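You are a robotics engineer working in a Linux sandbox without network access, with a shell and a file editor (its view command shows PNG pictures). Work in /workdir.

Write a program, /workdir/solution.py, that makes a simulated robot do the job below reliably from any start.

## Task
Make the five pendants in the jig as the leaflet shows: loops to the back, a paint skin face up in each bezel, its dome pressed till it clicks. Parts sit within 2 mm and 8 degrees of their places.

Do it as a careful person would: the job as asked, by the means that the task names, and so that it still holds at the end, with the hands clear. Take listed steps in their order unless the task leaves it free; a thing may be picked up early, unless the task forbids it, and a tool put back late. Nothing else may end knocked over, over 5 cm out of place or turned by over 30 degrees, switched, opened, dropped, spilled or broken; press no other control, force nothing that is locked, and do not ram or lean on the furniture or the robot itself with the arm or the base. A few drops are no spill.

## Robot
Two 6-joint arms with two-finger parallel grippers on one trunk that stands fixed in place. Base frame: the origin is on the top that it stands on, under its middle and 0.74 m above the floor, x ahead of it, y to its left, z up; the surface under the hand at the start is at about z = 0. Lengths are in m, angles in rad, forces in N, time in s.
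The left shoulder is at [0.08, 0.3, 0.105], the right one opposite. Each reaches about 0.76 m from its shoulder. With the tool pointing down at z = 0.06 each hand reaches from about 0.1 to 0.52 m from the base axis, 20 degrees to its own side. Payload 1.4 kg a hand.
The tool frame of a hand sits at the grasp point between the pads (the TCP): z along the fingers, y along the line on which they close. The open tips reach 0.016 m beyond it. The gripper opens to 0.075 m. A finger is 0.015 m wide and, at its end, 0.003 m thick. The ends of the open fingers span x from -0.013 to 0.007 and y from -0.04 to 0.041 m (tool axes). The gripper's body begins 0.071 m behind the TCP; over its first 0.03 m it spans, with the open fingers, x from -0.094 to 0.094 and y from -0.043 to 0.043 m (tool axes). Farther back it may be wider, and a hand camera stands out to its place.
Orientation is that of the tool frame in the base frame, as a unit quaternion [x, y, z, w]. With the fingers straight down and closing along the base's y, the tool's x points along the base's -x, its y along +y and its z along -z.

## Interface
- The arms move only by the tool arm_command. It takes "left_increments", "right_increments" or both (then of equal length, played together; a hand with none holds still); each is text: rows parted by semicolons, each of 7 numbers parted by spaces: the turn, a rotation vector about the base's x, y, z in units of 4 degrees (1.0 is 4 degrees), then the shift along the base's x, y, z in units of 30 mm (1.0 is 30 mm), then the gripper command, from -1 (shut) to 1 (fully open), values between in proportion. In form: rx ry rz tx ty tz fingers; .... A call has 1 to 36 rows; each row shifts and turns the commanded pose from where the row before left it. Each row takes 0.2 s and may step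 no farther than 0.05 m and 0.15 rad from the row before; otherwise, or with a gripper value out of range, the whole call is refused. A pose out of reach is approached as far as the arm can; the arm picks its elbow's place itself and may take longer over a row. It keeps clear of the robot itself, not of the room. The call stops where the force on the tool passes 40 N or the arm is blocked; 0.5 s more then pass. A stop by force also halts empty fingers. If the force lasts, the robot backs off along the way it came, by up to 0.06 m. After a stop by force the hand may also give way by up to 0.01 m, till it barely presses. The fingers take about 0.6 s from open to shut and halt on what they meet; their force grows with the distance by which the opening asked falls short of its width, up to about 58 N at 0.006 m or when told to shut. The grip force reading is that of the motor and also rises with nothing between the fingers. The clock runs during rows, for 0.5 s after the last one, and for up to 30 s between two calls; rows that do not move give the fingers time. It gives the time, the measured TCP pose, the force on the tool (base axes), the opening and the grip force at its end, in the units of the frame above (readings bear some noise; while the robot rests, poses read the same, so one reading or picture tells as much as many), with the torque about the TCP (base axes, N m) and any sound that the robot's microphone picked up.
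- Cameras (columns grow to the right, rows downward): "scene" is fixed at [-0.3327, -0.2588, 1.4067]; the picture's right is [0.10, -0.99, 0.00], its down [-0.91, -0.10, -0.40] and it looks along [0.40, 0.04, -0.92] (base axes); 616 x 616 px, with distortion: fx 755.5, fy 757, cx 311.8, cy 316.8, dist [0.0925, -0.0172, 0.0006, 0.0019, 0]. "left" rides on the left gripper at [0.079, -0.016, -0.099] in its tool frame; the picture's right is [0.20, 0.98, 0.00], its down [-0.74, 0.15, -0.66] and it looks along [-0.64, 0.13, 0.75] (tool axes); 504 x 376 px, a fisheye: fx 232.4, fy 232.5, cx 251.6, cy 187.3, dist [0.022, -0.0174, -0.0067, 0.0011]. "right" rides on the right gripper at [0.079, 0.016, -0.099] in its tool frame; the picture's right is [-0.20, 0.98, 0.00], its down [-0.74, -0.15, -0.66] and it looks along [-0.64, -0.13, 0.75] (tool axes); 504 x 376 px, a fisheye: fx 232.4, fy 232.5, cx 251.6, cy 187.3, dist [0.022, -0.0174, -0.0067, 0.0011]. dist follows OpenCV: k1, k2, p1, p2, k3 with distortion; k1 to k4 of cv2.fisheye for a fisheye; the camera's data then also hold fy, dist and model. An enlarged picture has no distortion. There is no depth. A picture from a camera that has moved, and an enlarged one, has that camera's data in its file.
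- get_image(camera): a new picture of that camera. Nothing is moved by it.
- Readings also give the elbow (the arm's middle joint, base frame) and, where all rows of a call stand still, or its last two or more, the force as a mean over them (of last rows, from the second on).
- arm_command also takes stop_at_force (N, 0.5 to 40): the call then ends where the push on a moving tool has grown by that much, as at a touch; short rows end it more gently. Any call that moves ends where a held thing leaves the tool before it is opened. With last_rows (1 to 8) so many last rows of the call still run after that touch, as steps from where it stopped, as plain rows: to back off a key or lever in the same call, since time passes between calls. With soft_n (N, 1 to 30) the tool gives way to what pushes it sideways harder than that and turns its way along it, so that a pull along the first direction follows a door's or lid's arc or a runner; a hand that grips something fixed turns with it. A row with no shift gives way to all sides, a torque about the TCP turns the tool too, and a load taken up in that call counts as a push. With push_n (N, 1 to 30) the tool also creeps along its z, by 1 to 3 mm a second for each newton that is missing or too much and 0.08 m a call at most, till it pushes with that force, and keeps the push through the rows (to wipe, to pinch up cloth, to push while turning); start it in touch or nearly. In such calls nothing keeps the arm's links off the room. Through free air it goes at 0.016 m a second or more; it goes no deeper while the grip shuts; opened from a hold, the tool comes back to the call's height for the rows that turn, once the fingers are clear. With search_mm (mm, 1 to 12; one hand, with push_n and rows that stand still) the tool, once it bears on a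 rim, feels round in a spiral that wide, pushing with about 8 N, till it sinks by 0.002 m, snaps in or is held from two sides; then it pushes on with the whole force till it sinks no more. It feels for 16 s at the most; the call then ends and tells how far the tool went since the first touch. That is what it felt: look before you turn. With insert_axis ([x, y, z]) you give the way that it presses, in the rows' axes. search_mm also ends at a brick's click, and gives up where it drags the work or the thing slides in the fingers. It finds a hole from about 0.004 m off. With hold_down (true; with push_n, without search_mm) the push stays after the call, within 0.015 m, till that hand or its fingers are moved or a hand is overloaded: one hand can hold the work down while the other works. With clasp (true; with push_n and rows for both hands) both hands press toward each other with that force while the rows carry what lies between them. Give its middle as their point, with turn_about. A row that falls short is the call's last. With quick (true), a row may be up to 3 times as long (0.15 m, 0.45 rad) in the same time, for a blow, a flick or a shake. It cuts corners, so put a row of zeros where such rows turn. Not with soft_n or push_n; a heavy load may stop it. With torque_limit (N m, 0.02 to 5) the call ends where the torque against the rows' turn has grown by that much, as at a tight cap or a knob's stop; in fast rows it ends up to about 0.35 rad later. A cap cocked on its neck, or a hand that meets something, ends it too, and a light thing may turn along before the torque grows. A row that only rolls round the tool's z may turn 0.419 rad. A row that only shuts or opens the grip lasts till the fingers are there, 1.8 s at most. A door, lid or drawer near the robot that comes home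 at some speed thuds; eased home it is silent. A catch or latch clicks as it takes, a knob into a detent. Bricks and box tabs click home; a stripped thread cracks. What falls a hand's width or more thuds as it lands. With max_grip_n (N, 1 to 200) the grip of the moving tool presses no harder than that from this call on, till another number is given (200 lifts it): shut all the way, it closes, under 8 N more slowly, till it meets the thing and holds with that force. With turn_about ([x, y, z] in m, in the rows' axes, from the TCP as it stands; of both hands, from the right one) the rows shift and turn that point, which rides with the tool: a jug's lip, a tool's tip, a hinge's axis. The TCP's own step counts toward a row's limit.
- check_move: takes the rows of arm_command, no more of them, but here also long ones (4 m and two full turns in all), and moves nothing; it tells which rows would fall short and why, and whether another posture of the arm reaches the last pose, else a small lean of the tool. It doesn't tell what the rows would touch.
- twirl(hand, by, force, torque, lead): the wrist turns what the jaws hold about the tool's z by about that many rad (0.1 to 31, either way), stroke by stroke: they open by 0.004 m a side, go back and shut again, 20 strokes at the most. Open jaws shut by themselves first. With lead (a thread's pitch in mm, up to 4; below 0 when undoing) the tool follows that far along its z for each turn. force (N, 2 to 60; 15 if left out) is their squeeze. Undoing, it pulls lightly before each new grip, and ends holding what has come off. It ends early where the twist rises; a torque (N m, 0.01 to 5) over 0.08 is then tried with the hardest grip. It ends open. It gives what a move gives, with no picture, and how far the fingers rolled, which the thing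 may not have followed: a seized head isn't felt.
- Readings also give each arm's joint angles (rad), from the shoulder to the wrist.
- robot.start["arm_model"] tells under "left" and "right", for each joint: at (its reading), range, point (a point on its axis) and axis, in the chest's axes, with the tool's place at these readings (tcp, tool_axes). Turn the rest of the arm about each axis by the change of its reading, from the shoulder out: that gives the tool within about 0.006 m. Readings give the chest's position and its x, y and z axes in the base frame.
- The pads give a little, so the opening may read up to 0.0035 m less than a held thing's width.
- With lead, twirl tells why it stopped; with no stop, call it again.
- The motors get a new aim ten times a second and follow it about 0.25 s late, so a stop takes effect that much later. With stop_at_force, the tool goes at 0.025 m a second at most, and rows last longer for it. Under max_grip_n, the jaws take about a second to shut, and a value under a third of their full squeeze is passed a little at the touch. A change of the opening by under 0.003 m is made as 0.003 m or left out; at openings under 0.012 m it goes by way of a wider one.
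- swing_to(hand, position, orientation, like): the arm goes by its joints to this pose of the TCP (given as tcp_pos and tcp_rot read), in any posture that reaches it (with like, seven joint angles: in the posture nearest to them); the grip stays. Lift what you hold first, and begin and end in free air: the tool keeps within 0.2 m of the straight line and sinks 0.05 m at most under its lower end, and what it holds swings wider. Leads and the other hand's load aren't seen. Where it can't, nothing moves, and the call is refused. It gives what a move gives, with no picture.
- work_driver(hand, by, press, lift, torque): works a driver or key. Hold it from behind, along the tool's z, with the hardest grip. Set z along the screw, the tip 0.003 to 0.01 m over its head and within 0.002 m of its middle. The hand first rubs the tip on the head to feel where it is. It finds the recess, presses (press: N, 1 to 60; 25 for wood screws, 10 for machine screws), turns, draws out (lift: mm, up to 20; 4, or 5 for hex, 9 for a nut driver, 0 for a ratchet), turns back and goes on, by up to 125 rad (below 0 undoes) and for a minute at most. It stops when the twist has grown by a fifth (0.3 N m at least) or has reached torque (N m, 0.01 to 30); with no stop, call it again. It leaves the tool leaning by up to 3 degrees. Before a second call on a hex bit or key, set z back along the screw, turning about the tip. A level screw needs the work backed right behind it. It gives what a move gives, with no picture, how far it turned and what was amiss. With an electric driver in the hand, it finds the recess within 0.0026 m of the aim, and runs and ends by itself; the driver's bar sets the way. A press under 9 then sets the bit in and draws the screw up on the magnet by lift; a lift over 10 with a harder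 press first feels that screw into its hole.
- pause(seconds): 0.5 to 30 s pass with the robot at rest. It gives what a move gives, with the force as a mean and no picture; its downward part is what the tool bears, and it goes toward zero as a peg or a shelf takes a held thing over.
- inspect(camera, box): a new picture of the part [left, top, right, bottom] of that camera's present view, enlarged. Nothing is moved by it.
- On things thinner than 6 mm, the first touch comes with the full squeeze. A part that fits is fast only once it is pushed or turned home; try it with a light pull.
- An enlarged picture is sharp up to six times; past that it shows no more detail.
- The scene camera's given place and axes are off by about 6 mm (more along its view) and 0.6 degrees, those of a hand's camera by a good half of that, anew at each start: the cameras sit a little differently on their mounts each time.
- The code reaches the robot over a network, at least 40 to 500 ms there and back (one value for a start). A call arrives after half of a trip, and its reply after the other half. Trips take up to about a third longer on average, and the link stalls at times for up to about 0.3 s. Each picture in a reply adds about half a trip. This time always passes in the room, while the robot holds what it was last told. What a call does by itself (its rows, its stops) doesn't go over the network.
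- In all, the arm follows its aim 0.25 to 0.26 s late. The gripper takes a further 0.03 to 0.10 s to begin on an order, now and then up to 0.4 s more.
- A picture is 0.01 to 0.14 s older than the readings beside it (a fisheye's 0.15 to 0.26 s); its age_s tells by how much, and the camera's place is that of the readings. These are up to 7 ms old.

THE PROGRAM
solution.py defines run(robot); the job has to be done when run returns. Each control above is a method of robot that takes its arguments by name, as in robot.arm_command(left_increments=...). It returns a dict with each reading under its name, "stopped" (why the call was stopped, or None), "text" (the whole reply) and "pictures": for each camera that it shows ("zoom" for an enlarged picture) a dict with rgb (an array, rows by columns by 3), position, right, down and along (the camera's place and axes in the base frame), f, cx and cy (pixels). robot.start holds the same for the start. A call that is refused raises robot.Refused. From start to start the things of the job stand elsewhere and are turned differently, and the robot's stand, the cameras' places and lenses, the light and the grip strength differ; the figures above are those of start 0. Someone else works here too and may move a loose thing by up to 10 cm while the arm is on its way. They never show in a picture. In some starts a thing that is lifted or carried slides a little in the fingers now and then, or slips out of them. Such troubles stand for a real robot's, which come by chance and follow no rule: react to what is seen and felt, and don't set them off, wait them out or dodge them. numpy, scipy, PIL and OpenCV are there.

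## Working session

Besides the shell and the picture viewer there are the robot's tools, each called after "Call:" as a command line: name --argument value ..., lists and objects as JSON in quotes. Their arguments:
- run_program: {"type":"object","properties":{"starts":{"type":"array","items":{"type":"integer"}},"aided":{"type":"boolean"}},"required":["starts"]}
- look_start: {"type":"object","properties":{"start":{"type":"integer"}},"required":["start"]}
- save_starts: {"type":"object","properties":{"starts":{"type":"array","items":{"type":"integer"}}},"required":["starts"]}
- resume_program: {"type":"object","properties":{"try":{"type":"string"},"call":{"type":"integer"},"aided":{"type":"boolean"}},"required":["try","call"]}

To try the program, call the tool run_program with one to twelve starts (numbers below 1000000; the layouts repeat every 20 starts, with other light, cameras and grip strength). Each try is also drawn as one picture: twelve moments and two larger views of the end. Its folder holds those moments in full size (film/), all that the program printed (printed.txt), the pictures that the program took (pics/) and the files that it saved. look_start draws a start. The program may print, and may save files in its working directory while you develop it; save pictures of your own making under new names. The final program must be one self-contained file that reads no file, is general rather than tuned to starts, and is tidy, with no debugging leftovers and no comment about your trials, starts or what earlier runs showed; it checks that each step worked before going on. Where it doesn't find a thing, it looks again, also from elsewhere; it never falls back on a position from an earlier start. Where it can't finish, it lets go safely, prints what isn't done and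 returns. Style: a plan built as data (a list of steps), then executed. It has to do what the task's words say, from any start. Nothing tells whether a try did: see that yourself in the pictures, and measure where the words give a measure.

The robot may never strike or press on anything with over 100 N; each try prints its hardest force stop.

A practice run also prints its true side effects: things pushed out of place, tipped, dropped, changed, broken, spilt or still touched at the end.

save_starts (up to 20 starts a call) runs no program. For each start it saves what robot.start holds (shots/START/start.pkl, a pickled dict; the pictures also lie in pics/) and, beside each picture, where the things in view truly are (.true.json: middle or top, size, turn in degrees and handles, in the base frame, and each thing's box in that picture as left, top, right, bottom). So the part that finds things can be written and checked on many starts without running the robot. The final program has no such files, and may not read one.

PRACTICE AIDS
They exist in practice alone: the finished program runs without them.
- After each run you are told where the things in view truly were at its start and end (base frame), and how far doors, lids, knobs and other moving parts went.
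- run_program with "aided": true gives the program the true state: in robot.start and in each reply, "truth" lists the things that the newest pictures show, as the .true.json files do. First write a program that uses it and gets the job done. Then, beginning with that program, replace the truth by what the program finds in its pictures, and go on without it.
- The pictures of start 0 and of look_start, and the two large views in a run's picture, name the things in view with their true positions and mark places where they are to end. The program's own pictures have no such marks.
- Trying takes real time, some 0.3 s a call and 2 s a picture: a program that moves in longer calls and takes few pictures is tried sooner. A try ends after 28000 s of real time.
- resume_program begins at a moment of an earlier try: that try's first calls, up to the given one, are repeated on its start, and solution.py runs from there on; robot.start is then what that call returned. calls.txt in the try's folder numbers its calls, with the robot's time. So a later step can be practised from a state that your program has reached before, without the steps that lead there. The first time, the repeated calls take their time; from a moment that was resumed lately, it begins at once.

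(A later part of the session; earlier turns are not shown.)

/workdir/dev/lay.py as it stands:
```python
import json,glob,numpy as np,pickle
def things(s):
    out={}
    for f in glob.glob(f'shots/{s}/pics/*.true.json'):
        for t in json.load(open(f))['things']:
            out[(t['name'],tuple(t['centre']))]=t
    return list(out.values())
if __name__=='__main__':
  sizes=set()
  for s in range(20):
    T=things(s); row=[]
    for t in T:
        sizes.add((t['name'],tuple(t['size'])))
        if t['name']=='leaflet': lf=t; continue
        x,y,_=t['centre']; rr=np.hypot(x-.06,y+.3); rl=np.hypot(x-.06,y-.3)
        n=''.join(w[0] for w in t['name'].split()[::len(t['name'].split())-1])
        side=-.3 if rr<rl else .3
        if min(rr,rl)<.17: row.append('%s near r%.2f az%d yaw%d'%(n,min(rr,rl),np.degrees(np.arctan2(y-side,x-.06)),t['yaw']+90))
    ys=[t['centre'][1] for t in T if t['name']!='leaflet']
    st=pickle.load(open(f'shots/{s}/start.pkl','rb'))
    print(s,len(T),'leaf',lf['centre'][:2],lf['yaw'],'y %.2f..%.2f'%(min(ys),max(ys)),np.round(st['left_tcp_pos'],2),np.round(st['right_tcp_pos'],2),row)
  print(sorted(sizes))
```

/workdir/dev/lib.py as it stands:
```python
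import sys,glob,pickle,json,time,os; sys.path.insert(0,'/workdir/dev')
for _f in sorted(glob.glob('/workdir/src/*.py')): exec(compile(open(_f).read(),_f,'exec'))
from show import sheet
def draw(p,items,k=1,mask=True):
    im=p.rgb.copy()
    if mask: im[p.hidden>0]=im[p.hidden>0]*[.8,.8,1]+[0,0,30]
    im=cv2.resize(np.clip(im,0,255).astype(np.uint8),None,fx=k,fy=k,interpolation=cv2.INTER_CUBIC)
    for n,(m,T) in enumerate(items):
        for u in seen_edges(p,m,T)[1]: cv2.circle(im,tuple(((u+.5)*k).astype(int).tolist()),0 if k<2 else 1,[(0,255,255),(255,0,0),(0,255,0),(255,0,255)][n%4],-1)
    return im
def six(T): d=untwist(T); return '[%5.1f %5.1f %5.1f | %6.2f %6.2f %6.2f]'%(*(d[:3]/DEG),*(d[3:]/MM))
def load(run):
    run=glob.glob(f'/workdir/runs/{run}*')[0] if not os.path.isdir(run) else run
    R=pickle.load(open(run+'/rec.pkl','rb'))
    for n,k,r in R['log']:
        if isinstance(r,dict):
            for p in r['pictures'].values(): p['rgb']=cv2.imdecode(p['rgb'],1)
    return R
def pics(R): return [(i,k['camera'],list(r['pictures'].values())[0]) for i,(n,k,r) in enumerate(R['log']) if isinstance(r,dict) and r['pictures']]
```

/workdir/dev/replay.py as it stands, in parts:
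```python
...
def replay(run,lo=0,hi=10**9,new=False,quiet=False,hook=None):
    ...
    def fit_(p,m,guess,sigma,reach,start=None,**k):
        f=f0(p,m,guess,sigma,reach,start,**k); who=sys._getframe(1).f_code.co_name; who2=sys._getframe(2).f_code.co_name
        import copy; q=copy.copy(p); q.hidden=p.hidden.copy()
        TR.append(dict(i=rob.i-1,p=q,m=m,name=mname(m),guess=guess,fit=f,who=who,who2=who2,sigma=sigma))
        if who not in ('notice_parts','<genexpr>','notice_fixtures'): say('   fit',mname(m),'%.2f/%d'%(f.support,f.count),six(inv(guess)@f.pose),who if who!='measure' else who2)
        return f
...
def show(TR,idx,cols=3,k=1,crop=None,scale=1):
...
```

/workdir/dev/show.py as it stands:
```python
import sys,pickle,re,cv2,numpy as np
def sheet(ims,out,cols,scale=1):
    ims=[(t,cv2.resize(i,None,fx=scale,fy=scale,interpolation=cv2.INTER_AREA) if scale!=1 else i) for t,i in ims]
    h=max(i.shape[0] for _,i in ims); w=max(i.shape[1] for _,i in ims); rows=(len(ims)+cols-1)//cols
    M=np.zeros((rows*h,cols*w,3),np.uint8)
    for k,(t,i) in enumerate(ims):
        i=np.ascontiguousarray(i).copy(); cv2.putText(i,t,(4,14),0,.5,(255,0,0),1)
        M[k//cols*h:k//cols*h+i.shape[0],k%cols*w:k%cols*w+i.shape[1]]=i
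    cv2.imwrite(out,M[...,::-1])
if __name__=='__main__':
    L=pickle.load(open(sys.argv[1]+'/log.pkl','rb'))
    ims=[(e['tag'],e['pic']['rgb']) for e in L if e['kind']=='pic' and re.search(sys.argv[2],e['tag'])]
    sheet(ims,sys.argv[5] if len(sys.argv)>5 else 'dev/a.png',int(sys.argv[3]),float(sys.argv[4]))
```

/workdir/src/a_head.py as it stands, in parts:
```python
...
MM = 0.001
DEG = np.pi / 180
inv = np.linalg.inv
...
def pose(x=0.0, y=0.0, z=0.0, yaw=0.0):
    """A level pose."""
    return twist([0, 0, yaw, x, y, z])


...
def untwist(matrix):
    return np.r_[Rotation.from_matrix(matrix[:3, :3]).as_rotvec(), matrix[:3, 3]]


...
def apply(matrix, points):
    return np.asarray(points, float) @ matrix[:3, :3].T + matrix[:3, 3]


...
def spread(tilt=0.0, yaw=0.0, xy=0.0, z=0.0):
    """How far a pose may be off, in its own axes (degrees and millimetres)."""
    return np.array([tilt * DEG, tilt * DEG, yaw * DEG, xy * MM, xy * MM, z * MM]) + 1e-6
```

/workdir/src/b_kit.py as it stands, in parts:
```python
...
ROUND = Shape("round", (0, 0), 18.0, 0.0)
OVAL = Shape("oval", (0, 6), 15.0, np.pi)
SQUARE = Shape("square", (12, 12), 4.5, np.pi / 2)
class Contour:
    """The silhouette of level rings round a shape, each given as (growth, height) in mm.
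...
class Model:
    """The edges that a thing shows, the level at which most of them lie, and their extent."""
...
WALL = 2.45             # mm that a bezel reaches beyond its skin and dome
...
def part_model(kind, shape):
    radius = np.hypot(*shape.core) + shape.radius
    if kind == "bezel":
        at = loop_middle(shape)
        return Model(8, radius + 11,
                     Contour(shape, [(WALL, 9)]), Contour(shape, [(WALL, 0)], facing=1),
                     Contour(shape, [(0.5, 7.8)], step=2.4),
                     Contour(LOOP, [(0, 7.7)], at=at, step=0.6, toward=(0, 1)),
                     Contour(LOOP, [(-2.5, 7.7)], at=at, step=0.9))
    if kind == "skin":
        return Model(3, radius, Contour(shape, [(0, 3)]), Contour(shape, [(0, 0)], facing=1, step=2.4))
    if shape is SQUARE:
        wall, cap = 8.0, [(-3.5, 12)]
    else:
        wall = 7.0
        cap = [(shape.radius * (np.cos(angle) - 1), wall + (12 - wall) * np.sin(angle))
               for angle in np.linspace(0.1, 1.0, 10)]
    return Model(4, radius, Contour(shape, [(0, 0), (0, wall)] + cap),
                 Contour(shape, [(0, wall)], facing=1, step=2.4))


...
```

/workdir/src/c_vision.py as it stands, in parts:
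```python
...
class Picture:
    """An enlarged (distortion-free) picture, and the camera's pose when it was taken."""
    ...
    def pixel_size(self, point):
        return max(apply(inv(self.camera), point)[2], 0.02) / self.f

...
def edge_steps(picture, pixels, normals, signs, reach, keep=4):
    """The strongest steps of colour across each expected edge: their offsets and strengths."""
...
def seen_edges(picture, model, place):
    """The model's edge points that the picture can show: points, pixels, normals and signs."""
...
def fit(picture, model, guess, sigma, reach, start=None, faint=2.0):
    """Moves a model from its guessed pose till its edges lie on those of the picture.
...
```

```bash
cd /workdir/dev && python3 replay.py 015 > /tmp/t.txt; awk '/approach right clear/{p=1} /approach right copper/{p=0} p' /tmp/t.txt | grep -v "fit JIG 0.[89]\|lower" | cut -c1-190 | head -120
```

```text
84 == approach right clear square dome [  0.0   0.0   0.0 |   0.00   0.00   4.20]
88    fit BOARD 0.89/170 [ -0.4   1.0   2.2 |  -3.38  10.09   2.94] register
89    fit sq-dome 0.69/116 [  1.1  -0.3   9.9 |  -2.29  -2.05   0.02] spot
89 == pick right clear square dome [  6.0   0.0   0.0 |   0.00   0.00   4.20]
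91    fit sq-dome 0.76/116 [ -0.1   0.0  -3.8 |   1.65  -3.25  -0.37] spot
91 within [ -0.3   0.1   3.9 |  -0.83   2.67  -5.48] False
93    fit sq-dome 0.86/116 [  0.1   0.1  -6.2 |  -1.01  -0.89  -0.53] spot
93 within [ -0.1   0.6   6.3 |   0.77   1.68  -0.38] True
95    fit sq-dome 0.91/116 [ -0.2   0.3   0.0 |  -1.34  -0.56  -0.34] spot
95 within [  0.2  -0.1  -0.0 |   0.22   0.63   1.42] False
97    fit sq-dome 0.89/116 [  0.1  -0.0   0.2 |  -0.04   0.42  -0.63] spot
97 within [ -0.3   0.1  -0.3 |   1.01  -1.28  -1.34] False
99    fit sq-dome 0.81/116 [  0.1  -0.2   0.0 |  -0.18  -0.37   0.11] spot
99 within [  0.2   0.7  -0.0 |  -1.15   1.31   4.69] False
101    fit sq-dome 0.84/116 [ -0.3   0.3  -0.2 |  -0.01   0.12   0.16] spot
101 within [  0.4   0.2  -0.1 |  -1.13  -0.28   2.60] False
103    fit sq-dome 0.87/116 [ -0.1  -0.3   0.3 |   0.23  -0.06   0.07] spot
103 within [  0.5   0.5  -0.3 |  -0.54   1.19   3.07] False
105    fit sq-dome 0.84/116 [  0.2  -0.1  -0.1 |  -0.00  -0.80   0.71] spot
105 within [  0.2   0.5   0.1 |  -0.78   1.85   4.80] False
107    fit sq-dome 0.78/116 [ -0.1  -0.0  -0.1 |  -0.22  -0.45   0.13] spot
107 within [  0.2   0.4   0.1 |  -0.18   0.30   0.43] True
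108 play {'max_grip_n': 15} w 7.6 F [-0.2, -0.8, 0.5] z 18.6 None 
109 PRINT the clear square dome is not in the hand
109 == search clear square dome
112    fit BOARD 0.96/187 [ -0.1  -0.2  -2.2 |   2.86 -10.06   0.52] register
116    fit BOARD 0.95/193 [ -0.2  -0.1   2.4 |  -0.68   8.20  -2.77] register
119    fit BOARD 0.99/189 [ -1.1  -0.8  -0.1 |  -0.33  -2.63  -0.93] register
120 == approach right clear square dome [  0.0   0.0   0.0 |   0.00   0.00   4.20]
123    fit BOARD 1.00/160 [  0.1  -0.1   0.2 |   2.89  -0.14   1.42] register
124    fit sq-dome 0.96/115 [ -1.3   0.1   0.3 |   0.20   0.58  -1.39] spot
124 == pick right clear square dome [  0.0   0.0   0.0 |   0.00   0.00   4.20]
126    fit sq-dome 0.95/115 [  0.3  -0.1  -0.4 |  -0.11   0.30  -0.56] spot
126 within [ -0.6   0.1   0.3 |  -0.38  -0.13   1.69] True
128    fit sq-dome 0.96/115 [  0.5   0.0  -0.0 |   0.11  -0.10   0.03] spot
128 within [ -0.6  -0.3  -0.0 |   0.53   1.17   0.25] False
130    fit sq-dome 0.98/115 [  0.1   0.1   0.4 |   0.05  -0.09   0.41] spot
130 within [  0.1  -0.4  -0.3 |   0.16   0.60  -0.89] True
131 play {'max_grip_n': 15} w 32.7 F [0.1, 0.7, 1.8] z 16.7 None 
133    fit sq-dome 0.97/76 [  0.3   0.1   0.1 |  -0.13   0.58   0.62] spot
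133 == put right clear square dome 
136    fit JIG_AND_PLATE 0.90/662 [ -0.0   0.6   0.0 |  -0.04   0.44  -1.79] register
138    fit sq-dome 0.88/75 [ -0.2   0.2  -0.4 |   0.10   0.10  -0.49] look_at_nest
138    fit sq-bezel 0.91/87 [  0.0   0.0  -0.1 |   0.06  -0.02  -0.00] look
138 within [ -0.5   0.2  -0.1 |   0.76   0.55  -1.37] False
140    fit sq-dome 0.92/76 [ -0.3  -0.0   0.1 |   0.04   0.20  -0.48] look_at_nest
140    fit sq-bezel 0.91/90 [  0.0  -0.0  -0.0 |   0.00   0.01  -0.00] look
140 within [ -0.0  -0.0   0.2 |   0.83   0.57   0.53] False
142    fit sq-dome 0.90/80 [ -0.1  -0.1   0.2 |   0.15   0.13  -0.25] look_at_nest
142    fit sq-bezel 0.93/85 [  0.0   0.0   0.0 |  -0.04   0.00  -0.00] look
142 within [ -0.3   0.1   0.1 |  -0.30  -0.55   0.77] True
144    fit sq-dome 0.80/79 [  0.5   0.0   0.0 |   0.12  -0.14   0.67] look_at_nest
144    fit sq-bezel 0.93/67 [  0.0   0.0  -0.0 |   0.01   0.01  -0.00] look
144 within [  0.7  -0.2   0.2 |   0.44  -0.22   0.57] True
145 play {'max_grip_n': 15} w 44.5 F [-0.6, -0.3, 0.7] z 26.1 None 
146 == check_seat right clear square dome
147    fit sq-dome 0.93/116 [ -4.4  -1.5  -0.8 |   0.30  -1.04   1.01] check_seat
147 == press clear square dome
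148 play {'max_grip_n': 15} w 0.0 F [0.9, 0.9, -0.5] z 44.9 None 
150 within [ -0.2  -0.1  -0.1 |  -0.79   0.56   0.04] True
151 play {'stop_at_force': 25} w 0.0 F [-0.4, 0.4, -0.5] z 34.3 stopped in row 13 (right hand): the force on the tool changed by as much as was asked; the commanded pose now lies on the row'
152 == check_seat right clear square dome
153    fit sq-dome 0.89/116 [ -1.8   0.1   0.4 |  -0.23  -0.05  -1.23] check_seat
218 == approach right clear oval dome [  0.0   0.0   0.0 |   0.00   0.00   4.20]
221    fit BOARD 1.00/152 [ -0.4  -0.6   0.0 |  -0.93  -0.84   1.22] register
222    fit ov-dome 0.88/109 [ -1.5   0.2   1.7 |   1.12   2.07  -0.32] spot
223 == pick right clear oval dome [  0.0   0.0   0.0 |   0.00   0.00   4.20]
225    fit ov-dome 0.88/109 [ -0.3   0.0   0.0 |   0.11  -0.38   0.22] spot
225 within [  0.3   0.2  -0.3 |  -0.49  -0.45   0.41] True
227    fit ov-dome 0.92/109 [ -0.2  -0.4  -0.2 |  -0.07  -0.16   0.40] spot
227 within [  0.3   0.4   0.4 |   0.55   0.42  -0.65] True
228 play {'max_grip_n': 15} w 29.6 F [0.2, -0.1, 1.1] z 17.3 None 
230    fit ov-dome 0.95/78 [  2.3  -0.1  -0.0 |  -0.06   1.69   1.03] spot
230 == put right clear oval dome 
233    fit JIG_AND_PLATE 0.92/471 [ -0.6   1.0   0.1 |  -0.16  -0.07  -1.58] register
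235    fit ov-dome 0.89/76 [  0.1   0.1   0.8 |   0.13  -0.59   0.51] look_at_nest
235    fit ov-bezel 0.90/79 [ -0.0   0.0  -0.1 |  -0.09   0.11  -0.00] look
235 within [ -0.1   0.4   0.7 |   0.36  -1.11   1.55] False
237    fit ov-dome 0.90/77 [ -0.1  -0.0   0.4 |  -0.07  -0.11   0.16] look_at_nest
237    fit ov-bezel 0.88/80 [  0.0   0.0   0.0 |   0.00   0.00   0.00] look
237 within [ -0.2   0.1   0.4 |  -0.47  -0.97   0.48] False
239    fit ov-dome 0.90/77 [ -0.4   0.0   0.2 |   0.04  -0.02   0.11] look_at_nest
239    fit ov-bezel 0.93/84 [ -0.0   0.0   0.1 |   0.02  -0.02   0.00] look
239 within [ -0.4   0.0   0.4 |  -0.48   0.72   0.13] True
241    fit ov-dome 0.86/76 [  0.2  -0.0  -0.3 |  -0.01  -0.23   0.39] look_at_nest
241    fit ov-bezel 0.78/64 [ -0.0   0.0  -0.2 |  -0.31   0.11  -0.01] look
241 within [  0.2   0.0  -0.4 |  -0.21  -0.55   1.30] False
243    fit ov-dome 0.82/77 [  0.0   0.0  -0.2 |  -0.02  -0.04   0.12] look_at_nest
243    fit ov-bezel 0.87/67 [ -0.0   0.0   0.1 |   0.10   0.12  -0.00] look
243 within [  0.1   0.0  -0.5 |   0.48  -0.63   1.40] False
245    fit ov-dome 0.87/75 [ -0.2   0.1   0.1 |  -0.01  -0.09  -0.00] look_at_nest
245    fit ov-bezel 0.88/84 [ -0.0   0.0   0.2 |   0.23  -0.27  -0.00] look
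245 within [ -0.0  -0.1   0.2 |   0.01   1.96   2.68] False
247    fit ov-dome 0.87/77 [ -0.1   0.0   0.1 |  -0.01  -0.05   0.09] look_at_nest
247    fit ov-bezel 0.86/81 [ -0.0  -0.0   0.0 |   0.01  -0.03   0.00] look
247 within [  0.1   0.1   0.2 |  -0.95   0.93   2.59] False
249    fit ov-dome 0.83/76 [  0.1   0.1  -0.2 |  -0.01  -0.04   0.18] look_at_nest
249    fit ov-bezel 0.85/66 [ -0.0   0.0   0.1 |   0.10   0.03  -0.00] look
249 within [ -0.0   0.1  -0.3 |   0.56  -1.03   1.61] False
251    fit ov-dome 0.86/77 [ -0.0   0.1  -0.2 |  -0.01  -0.02   0.03] look_at_nest
251    fit ov-bezel 0.90/61 [ -0.0   0.0  -0.3 |  -0.48   0.44  -0.00] look
251 within [ -0.1   0.2   0.1 |  -0.07  -0.71   1.60] False
253    fit ov-dome 0.88/75 [  0.1   0.0   0.5 |  -0.20  -0.11   0.08] look_at_nest
253    fit ov-bezel 0.85/82 [  0.0   0.0  -0.1 |  -0.22  -0.88  -0.01] look
253 within [  0.2  -0.1   0.6 |   0.03   1.45   1.91] False
255    fit ov-dome 0.83/77 [  0.2   0.1   0.4 |  -0.03   0.04   0.02] look_at_nest
255    fit ov-bezel 0.82/61 [ -0.0   0.0  -0.2 |  -0.41   0.75   0.00] look
255 within [  0.4   0.1   0.6 |  -0.31  -1.03   1.59] False
255 PRINT the right hand does not settle where it should
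```

```bash
cd /workdir/dev && python3 - <<'E'
from replay import *
TR,G,ctx,R=replay('015',quiet=True)
print(R['log'][151][2]['text'][:1500])
show(TR,[107,130,133,144,147,153,230,241],4,1,scale=.75)
E
```

```text
time_s: 307.4
left_tcp_pos: [0.2821, 0.301, 0.1366]
left_tcp_rot: [0.002, 1.0, -0.026, 0.009]
left_contact_force: [0.5, -1.3, 0.2]
left_torque: [0.0, 0.01, 0.02]
left_width: 0.0749
left_grasp_force: 0.0
left_joint angles: [-0.037, -0.037, 0.0, 1.813, 1.349, 1.518, -0.04]
left_elbow: [0.07, 0.3001, 0.3691]
right_tcp_pos: [0.289, -0.3145, 0.0497]
right_tcp_rot: [0.002, 1.0, -0.016, -0.007]
right_contact_force: [-0.4, 0.4, -0.5]
right_torque: [0.01, 0.01, 0.0]
right_width: 0.0
right_grasp_force: 0.0
right_joint angles: [-0.035, 0.065, 0.0, 2.066, 1.023, 1.602, -0.031]
right_elbow: [0.0971, -0.301, 0.3683]
right joints allow a turn about the tool's z of: [2.269, -2.094]
chest position: [-0.0, 0.0001, 0.1048]
chest axes: [[1.0, 0.0, 0.0], [0.0, 1.0, 0.0], [0.0, 0.0, 1.0]]
heard: snap
stopped in row 13 (right hand): the force on the tool changed by as much as was asked; the commanded pose now lies on the row's line, as far along as the tool got
```

View /workdir/dev/a.png

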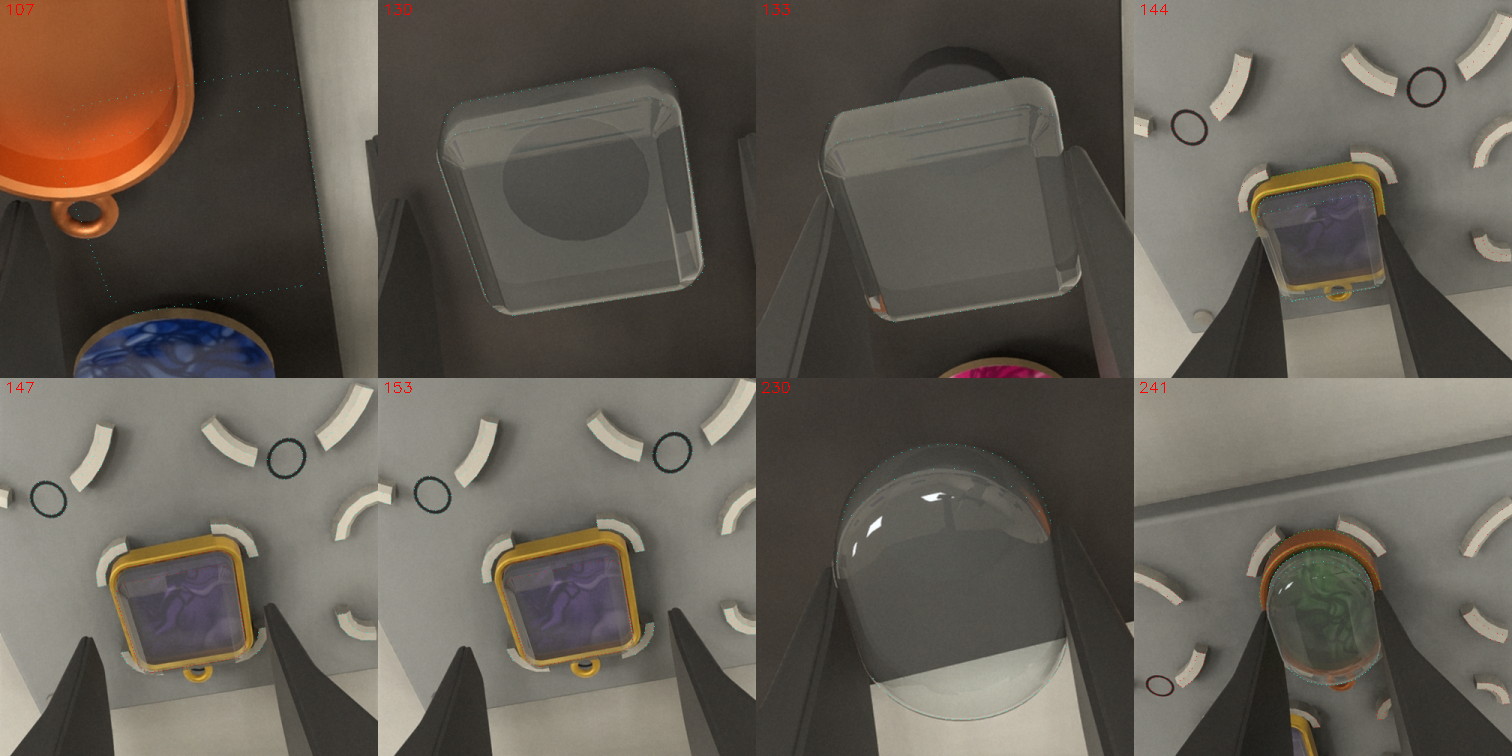

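```bash
cd /workdir; cd dev && cat > t7.py <<'E'
from replay import *
TR,G,ctx,R=replay('015',quiet=True)
def noise(p):
    g=cv2.blur(p.tone,(1,5)); g=gaussian_filter1d(g,.7,axis=1,order=1)
    return np.median(np.sqrt((g**2).mean(2)))
for t in TR:
    if t['who'] in('measure','notice_parts') and (t['i'] in (23,24,30,33,40,89,91,107,124,130,133,144,147,153,222,230,241) or 'skin' in t['name'] and t['i']<80):
        p=t['p']; pts,px,n,s=seen_edges(p,t['m'],t['fit'].pose)
        if len(pts)<8: continue
        o,st=edge_steps(p,px,n,s,3); st=np.where(np.abs(o)<1.5,st,0).max(1); N=noise(p)
        print(t['i'],t['name'],'%.2f'%t['fit'].support,'noise %.2f'%N,'q',np.percentile(st,[10,25,50,75]).round(1),'frac>3N %.2f >4N %.2f'%((st>3*N).mean(),(st>4*N).mean()))
E
python3 t7.py
```

```text
23 sq-bezel 0.71 noise 0.28 q [ 9.7 16.4 41.2 47.7] frac>3N 0.98 >4N 0.98
23 sq-bezel 0.78 noise 0.28 q [ 8.1 17.2 45.  50.6] frac>3N 0.99 >4N 0.99
23 sq-bezel 0.56 noise 0.28 q [ 0.   1.8 19.4 41.1] frac>3N 0.76 >4N 0.76
23 ro-bezel 0.74 noise 0.28 q [ 7.6 18.2 39.7 46.5] frac>3N 0.93 >4N 0.93
23 ro-bezel 0.54 noise 0.28 q [ 0.   3.4 12.4 41.8] frac>3N 0.81 >4N 0.79
23 ro-bezel 0.61 noise 0.28 q [ 0.   2.8 18.2 47.1] frac>3N 0.84 >4N 0.82
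23 ov-bezel 0.81 noise 0.28 q [10.1 15.2 28.6 33.9] frac>3N 0.94 >4N 0.94
23 sq-skin 0.94 noise 0.28 q [10.7 15.3 29.7 33.2] frac>3N 0.97 >4N 0.97
23 sq-skin 0.49 noise 0.28 q [ 0.   0.   6.7 21.6] frac>3N 0.69 >4N 0.69
23 ro-skin 0.96 noise 0.28 q [16.9 21.9 25.5 30. ] frac>3N 0.98 >4N 0.98
23 ov-skin 0.96 noise 0.28 q [17.6 22.3 31.  37.2] frac>3N 0.97 >4N 0.97
24 sq-skin 0.81 noise 0.21 q [ 0.  26.4 29.8 33.4] frac>3N 0.89 >4N 0.89
24 sq-skin 0.61 noise 0.21 q [ 0.   0.8  2.4 23.6] frac>3N 0.76 >4N 0.76
24 sq-skin 0.64 noise 0.21 q [ 0.   0.9 12.5 32.1] frac>3N 0.78 >4N 0.76
24 sq-dome 0.65 noise 0.21 q [0.1 1.5 6.2 8.6] frac>3N 0.84 >4N 0.80
24 sq-dome 0.62 noise 0.21 q [ 0.   0.7  6.6 10.8] frac>3N 0.76 >4N 0.73
24 sq-dome 0.56 noise 0.21 q [0.  0.8 2.7 7.5] frac>3N 0.81 >4N 0.75
24 ro-dome 0.88 noise 0.21 q [ 2.8  7.1  9.7 19.8] frac>3N 0.97 >4N 0.97
24 ro-dome 0.36 noise 0.21 q [0.  0.5 2.7 6.7] frac>3N 0.75 >4N 0.72
24 ro-dome 0.45 noise 0.21 q [0.  0.  1.8 5.3] frac>3N 0.64 >4N 0.64
24 ro-dome 0.53 noise 0.21 q [ 0.1  0.6  2.6 11.5] frac>3N 0.74 >4N 0.71
24 ov-dome 0.95 noise 0.21 q [ 5.4  7.5  8.5 16.9] frac>3N 1.00 >4N 1.00
24 ov-dome 0.37 noise 0.21 q [0.  0.9 3.  8.3] frac>3N 0.77 >4N 0.75
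24 ov-dome 0.47 noise 0.21 q [0.  0.3 1.4 5.4] frac>3N 0.67 >4N 0.63
24 ov-dome 0.51 noise 0.21 q [0.  0.4 1.1 2.9] frac>3N 0.68 >4N 0.65
53 sq-skin 0.95 noise 0.53 q [ 9.2 13.3 21.4 26.3] frac>3N 0.97 >4N 0.97
55 sq-skin 0.95 noise 0.58 q [ 6.6 10.  17.  25.3] frac>3N 0.96 >4N 0.96
57 sq-skin 0.95 noise 0.59 q [ 6.7 11.1 17.5 25.4] frac>3N 0.96 >4N 0.96
59 sq-skin 0.97 noise 0.61 q [ 7.  10.1 17.2 24.5] frac>3N 0.95 >4N 0.95
61 sq-skin 0.97 noise 0.60 q [ 6.9 10.1 17.5 24.7] frac>3N 0.95 >4N 0.95
63 sq-skin 0.97 noise 0.60 q [ 7.  10.7 17.6 25.2] frac>3N 0.96 >4N 0.96
66 sq-skin 0.95 noise 0.58 q [10.2 20.5 28.7 32.4] frac>3N 0.95 >4N 0.95
71 sq-skin 0.93 noise 0.51 q [ 4.6  9.5 14.6 20.8] frac>3N 0.96 >4N 0.96
73 sq-skin 0.93 noise 0.51 q [ 4.8  7.8 15.5 22.6] frac>3N 0.95 >4N 0.95
75 sq-skin 0.93 noise 0.51 q [ 4.1 10.5 14.8 20.9] frac>3N 0.96 >4N 0.96
78 sq-skin 0.86 noise 0.51 q [ 0.  12.4 16.4 32.9] frac>3N 0.88 >4N 0.88
89 sq-dome 0.69 noise 0.66 q [0.  0.7 1.3 2.7] frac>3N 0.35 >4N 0.26
91 sq-dome 0.76 noise 0.64 q [0.  0.5 0.9 1.6] frac>3N 0.22 >4N 0.16
107 sq-dome 0.78 noise 0.66 q [0.  0.6 1.1 5. ] frac>3N 0.28 >4N 0.28
124 sq-dome 0.96 noise 0.53 q [ 3.3  4.5 13.  19.7] frac>3N 0.96 >4N 0.96
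130 sq-dome 0.98 noise 0.54 q [ 3.4  5.5 17.1 24.9] frac>3N 0.95 >4N 0.95
133 sq-dome 0.97 noise 0.54 q [ 3.8 14.4 19.7 24.2] frac>3N 0.96 >4N 0.96
144 sq-dome 0.80 noise 0.49 q [ 2.5  3.8  8.2 12.4] frac>3N 0.95 >4N 0.91
144 sq-bezel 0.93 noise 0.49 q [10.2 12.5 16.2 19.1] frac>3N 0.97 >4N 0.97
147 sq-dome 0.93 noise 0.49 q [ 3.8  8.5 10.2 16.1] frac>3N 0.97 >4N 0.95
153 sq-dome 0.89 noise 0.49 q [ 1.8 10.4 12.6 16.3] frac>3N 0.93 >4N 0.88
222 ov-dome 0.88 noise 0.52 q [ 1.6  3.6  7.  26.7] frac>3N 0.90 >4N 0.84
230 ov-dome 0.95 noise 0.53 q [ 2.5  3.6  5.7 13.1] frac>3N 0.94 >4N 0.92
241 ov-dome 0.86 noise 0.51 q [ 0.7  6.8 13.3 22.4] frac>3N 0.88 >4N 0.88
241 ov-bezel 0.78 noise 0.51 q [ 6.3  7.6  9.1 13.5] frac>3N 0.94 >4N 0.94
```

```bash
cd /workdir/dev && cat > t8.py <<'E'
from replay import *
views=[]
for run in ('014','015'):
    TR,G,ctx,R=replay(run,quiet=True)
    for t in TR:
        if t['who']=='measure' and t['who2']=='spot' and t['fit'].support>.65 and (t['i']<307 or run=='015') and not (run=='015' and 84<t['i']<110):
            p=t['p']; views.append((t['name'],dict(rgb=p.rgb.astype(np.uint8),f=p.f,cx=p.centre[0],cy=p.centre[1],right=p.camera[:3,0],down=p.camera[:3,1],along=p.camera[:3,2],position=p.camera[:3,3]),p.hidden,t['fit'].pose))
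pickle.dump(views,open('pv3.pkl','wb'))
import collections; print(collections.Counter(v[0] for v in views))
E
python3 t8.py; cat > t9.py <<'E'
from lib import *
V=pickle.load(open('pv3.pkl','rb')); S={'ro':ROUND,'ov':OVAL,'sq':SQUARE}
import collections
out=collections.defaultdict(list)
for name,d,h,T in V:
    p=Picture(d); p.hidden=h; m=part_model(name[3:],S[name[:2]])
    f=fit(p,m,T,spread(5,5 if name[:2]!='ro' or 'bezel' in name else .01,3,3),1*MM,faint=1.5); out[name,'sup'].append(f.support); out[name,'d'].append(untwist(inv(T)@f.pose))
    size=p.pixel_size(T[:3,3])
    for n,l in enumerate(m.lines):
        pts,px,nm,s=seen_edges(p,Model(0,0,l),f.pose)
        if len(pts)<3: continue
        o,st=edge_steps(p,px,nm,s,4); o=np.where(st>np.maximum(.4*st[:,:1],1.5),o,99); o=o[np.arange(len(o)),np.abs(o).argmin(1)]*size/MM
        for k,sel in (('near',nm[:,1]<-.7),('side',np.abs(nm[:,1])<.7),('far',nm[:,1]>.7)):
            out[name[3:] if 'dome' not in name else name,n,k]+=list(o[sel])
for k,v in sorted(out.items(),key=str):
    v=np.array(v)
    if len(k)==3 and len(v): ok=np.abs(v)<.6; print(k,len(v),'found %.2f'%ok.mean(),'q',np.percentile(v[ok],[25,50,75]).round(2) if ok.any() else '')
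    elif k[1]=='sup': print(k,np.percentile(v,[0,50,100]).round(2), 'wide-fit shift',(np.mean(out[k[0],'d'],0)/np.r_[[DEG]*3,[MM]*3]).round(2))
E
python3 t9.py
```

```text
Counter({'ro-skin': 18, 'sq-bezel': 16, 'sq-skin': 15, 'ov-skin': 14, 'ov-bezel': 9, 'ro-bezel': 8, 'sq-dome': 5, 'ov-dome': 4})
('bezel', 0, 'far') 855 found 0.98 q [-0.07 -0.04 -0.01]
('bezel', 0, 'near') 769 found 0.98 q [-0.02 -0.    0.02]
('bezel', 0, 'side') 1349 found 0.99 q [-0.02  0.01  0.03]
('bezel', 1, 'near') 762 found 0.98 q [-0.51 -0.37 -0.05]
('bezel', 1, 'side') 153 found 1.00 q [-0.27 -0.18  0.01]
('bezel', 2, 'far') 448 found 0.99 q [0.22 0.27 0.29]
('bezel', 2, 'near') 419 found 0.98 q [-0.03  0.08  0.15]
('bezel', 2, 'side') 774 found 0.98 q [-0.08  0.02  0.06]
('bezel', 3, 'far') 437 found 0.99 q [0.08 0.13 0.18]
('bezel', 3, 'near') 36 found 0.97 q [0.14 0.19 0.24]
('bezel', 3, 'side') 520 found 0.97 q [0.02 0.06 0.13]
('bezel', 4, 'far') 316 found 1.00 q [-0.18 -0.1  -0.02]
('bezel', 4, 'near') 325 found 0.99 q [-0.01  0.01  0.05]
('bezel', 4, 'side') 399 found 1.00 q [0.03 0.1  0.14]
('ov-bezel', 'sup') [0.62 0.79 0.83] wide-fit shift [ 0.26  0.28  0.06 -0.02 -0.09  0.02]
('ov-dome', 'sup') [0.89 0.91 0.94] wide-fit shift [-0.04  0.04  0.08  0.   -0.01  0.01]
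('ov-dome', 0, 'far') 91 found 1.00 q [-0.03  0.02  0.05]
('ov-dome', 0, 'near') 77 found 1.00 q [-0.03  0.04  0.1 ]
('ov-dome', 0, 'side') 185 found 0.99 q [-0.05 -0.02  0.04]
('ov-dome', 1, 'near') 38 found 0.89 q [-0.13 -0.08 -0.02]
('ov-dome', 1, 'side') 13 found 1.00 q [-0.4  -0.25 -0.17]
('ov-skin', 'sup') [0.87 0.9  0.91] wide-fit shift [ 0.01 -0.14  0.12  0.01  0.01 -0.02]
('ro-bezel', 'sup') [0.73 0.78 0.83] wide-fit shift [-0.3   0.06  0.06  0.06  0.11 -0.1 ]
('ro-skin', 'sup') [0.92 0.93 0.97] wide-fit shift [ 0.02 -0.    0.    0.    0.01 -0.02]
('skin', 0, 'far') 1197 found 1.00 q [-0.01 -0.    0.  ]
('skin', 0, 'near') 1072 found 1.00 q [-0.01  0.01  0.03]
('skin', 0, 'side') 2052 found 1.00 q [-0.01  0.01  0.03]
('skin', 1, 'near') 554 found 1.00 q [-0.26 -0.19 -0.04]
('skin', 1, 'side') 127 found 1.00 q [-0.14 -0.11 -0.08]
('sq-bezel', 'sup') [0.77 0.82 0.86] wide-fit shift [ 0.13  0.03  0.02 -0.01 -0.09  0.04]
('sq-dome', 'sup') [0.91 0.95 0.97] wide-fit shift [ 0.02 -0.12 -0.21  0.03  0.02 -0.06]
('sq-dome', 0, 'far') 131 found 1.00 q [-0.02  0.    0.03]
('sq-dome', 0, 'near') 125 found 1.00 q [-0.02  0.    0.05]
('sq-dome', 0, 'side') 205 found 1.00 q [-0.03  0.    0.03]
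('sq-dome', 1, 'near') 74 found 0.97 q [-0.04 -0.    0.02]
('sq-dome', 1, 'side') 1 found 1.00 q [0.21 0.21 0.21]
('sq-skin', 'sup') [0.95 0.97 0.97] wide-fit shift [-0.01 -0.04 -0.02  0.   -0.01  0.01]
```

```bash
cd /workdir && python3 - <<'E'
s=open('src/b_kit.py').read()
s=s.replace("Contour(shape, [(WALL, 0)], facing=1)","Contour(shape, [(WALL, 0.7)], facing=1)").replace("[(0.5, 7.8)], step=2.4","[(0.6, 8.1)], step=2.4").replace("[(0, 7.7)], at=at","[(0.1, 7.8)], at=at").replace("[(-2.5, 7.7)]","[(-2.47, 7.7)]")
s=s.replace("Contour(shape, [(0, 0)], facing=1, step=2.4))\n    if shape is SQUARE","Contour(shape, [(0, 0.4)], facing=1, step=2.4))\n    if shape is SQUARE")
s=s.replace("        wall = 7.0\n","        wall = 7.15\n")
open('src/b_kit.py','w').write(s)
E
cd dev; python3 t9.py | grep -v "sq-dome', [01]"
```

```text
('bezel', 0, 'far') 848 found 0.96 q [-0.05 -0.02  0.01]
('bezel', 0, 'near') 767 found 0.99 q [0.01 0.03 0.05]
('bezel', 0, 'side') 1361 found 0.99 q [0.04 0.07 0.09]
('bezel', 1, 'near') 763 found 0.99 q [-0.12 -0.09 -0.06]
('bezel', 1, 'side') 144 found 0.97 q [-0.03 -0.01  0.03]
('bezel', 2, 'far') 447 found 0.99 q [0.01 0.03 0.05]
('bezel', 2, 'near') 417 found 0.99 q [-0.    0.05  0.12]
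('bezel', 2, 'side') 767 found 0.98 q [-0.19 -0.1  -0.05]
('bezel', 3, 'far') 425 found 0.99 q [-0.02  0.01  0.03]
('bezel', 3, 'near') 34 found 1.00 q [0.09 0.13 0.17]
('bezel', 3, 'side') 523 found 0.97 q [-0.08 -0.04  0.02]
('bezel', 4, 'far') 316 found 1.00 q [-0.23 -0.12 -0.04]
('bezel', 4, 'near') 324 found 0.99 q [-0.05 -0.01  0.02]
('bezel', 4, 'side') 400 found 1.00 q [0.02 0.08 0.11]
('ov-bezel', 'sup') [0.61 0.9  0.92] wide-fit shift [ 0.3   0.36  0.07 -0.02 -0.04 -0.09]
('ov-dome', 'sup') [0.9  0.91 0.95] wide-fit shift [ 0.06  0.08  0.04  0.02  0.1  -0.23]
('ov-dome', 0, 'far') 91 found 1.00 q [-0.03  0.01  0.05]
('ov-dome', 0, 'near') 77 found 1.00 q [-0.05  0.03  0.07]
('ov-dome', 0, 'side') 187 found 0.99 q [-0.05 -0.01  0.04]
('ov-dome', 1, 'near') 38 found 0.92 q [-0.22 -0.06 -0.  ]
('ov-dome', 1, 'side') 13 found 1.00 q [-0.38 -0.23 -0.13]
('ov-skin', 'sup') [0.95 0.98 0.99] wide-fit shift [-0.05 -0.11  0.12  0.01  0.01  0.  ]
('ro-bezel', 'sup') [0.8  0.89 0.95] wide-fit shift [ 0.46 -0.4   0.05  0.13  0.21 -0.39]
('ro-skin', 'sup') [0.99 1.   1.  ] wide-fit shift [-0.09  0.03 -0.   -0.   -0.04  0.07]
('skin', 0, 'far') 1197 found 1.00 q [-0.01 -0.    0.  ]
('skin', 0, 'near') 1072 found 1.00 q [0.01 0.03 0.05]
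('skin', 0, 'side') 2052 found 1.00 q [-0.01  0.01  0.02]
('skin', 1, 'near') 554 found 1.00 q [-0.08 -0.07 -0.05]
('skin', 1, 'side') 128 found 1.00 q [-0.03 -0.02 -0.01]
('sq-bezel', 'sup') [0.83 0.95 0.97] wide-fit shift [ 0.8   0.09  0.1  -0.    0.08 -0.3 ]
('sq-dome', 'sup') [0.91 0.95 0.97] wide-fit shift [ 0.02 -0.12 -0.21  0.03  0.02 -0.06]
('sq-skin', 'sup') [0.99 1.   1.  ] wide-fit shift [ 0.69  0.08  0.07 -0.01 -0.15  0.03]
```

```bash
cd /workdir/dev && python3 -c "
from lay import *
import os; os.chdir('..')
print(sorted({(t['name'],tuple(t['size'])) for s in range(20) for t in things(s)}))" ; cat > t10.py <<'E'
from replay import *
views=[]
for run in ('014','015'):
    TR,G,ctx,R=replay(run,quiet=True)
    for a,t in zip(TR,TR[1:]):
        ok=(t['i']<307 or run=='015') and not (run=='015' and 84<t['i']<110)
        if ok and t['who']=='measure' and t['fit'].support>.65 and ((a['name']=='BOARD' and t['who2']=='spot') or (t['who2']=='check_seat' and 'bezel' in t['name'])):
            p=t['p']; views.append((t['name'],dict(rgb=p.rgb.astype(np.uint8),f=p.f,cx=p.centre[0],cy=p.centre[1],right=p.camera[:3,0],down=p.camera[:3,1],along=p.camera[:3,2],position=p.camera[:3,3]),p.hidden,t['fit'].pose,a['name']))
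pickle.dump(views,open('pv4.pkl','wb'))
E
python3 t10.py; cat > t11.py <<'E'
from lib import *
V=pickle.load(open('pv4.pkl','rb')); S={'ro':ROUND,'ov':OVAL,'sq':SQUARE}
import collections
out=collections.defaultdict(list)
for name,d,h,T,ref in V:
    p=Picture(d); p.hidden=h; m=part_model(name[3:],S[name[:2]])
    f=fit(p,m,T,spread(5,5 if name[:2]!='ro' or 'bezel' in name else .01,5,5),1*MM,faint=1.5)
    e=apply(inv(pose(yaw=np.arctan2(*(f.pose-p.camera)[1::-1,3]))),f.pose[:3,2])
    out[name[3:],ref].append([f.pose[2,3]/MM,e[0]/DEG,e[1]/DEG,f.support])
for k,v in out.items(): print(k,len(v),'z, tilt away, tilt side, sup',np.mean(v,0).round(2),np.std(v,0).round(2))
E
python3 t11.py
```

```text
[('bezel board', (0.27, 0.14, 0.015)), ('dome board', (0.27, 0.14, 0.015)), ('leaflet', (0.42, 0.193, 0.265)), ('oval bezel', (0.035, 0.055, 0.009)), ('oval glass dome', (0.03, 0.042, 0.012)), ('oval paint skin', (0.03, 0.042, 0.003)), ('round bezel', (0.041, 0.049, 0.009)), ('round glass dome', (0.036, 0.036, 0.012)), ('round paint skin', (0.036, 0.036, 0.003)), ('square bezel', (0.038, 0.046, 0.009)), ('square glass dome', (0.033, 0.033, 0.012)), ('square paint skin', (0.033, 0.033, 0.003))]
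('bezel', 'BOARD') 7 z, tilt away, tilt side, sup [14.14 -0.21  0.29  0.89] [0.62 0.41 0.55 0.11]
('bezel', 'JIG') 7 z, tilt away, tilt side, sup [15.48  0.48  0.3   0.9 ] [0.32 0.88 0.4  0.04]
('skin', 'BOARD') 7 z, tilt away, tilt side, sup [14.49 -0.02  0.1   0.99] [0.13 0.1  0.16 0.01]
('dome', 'BOARD') 2 z, tilt away, tilt side, sup [13.7   1.32 -0.1   0.91] [0.82 0.47 0.46 0.  ]
```

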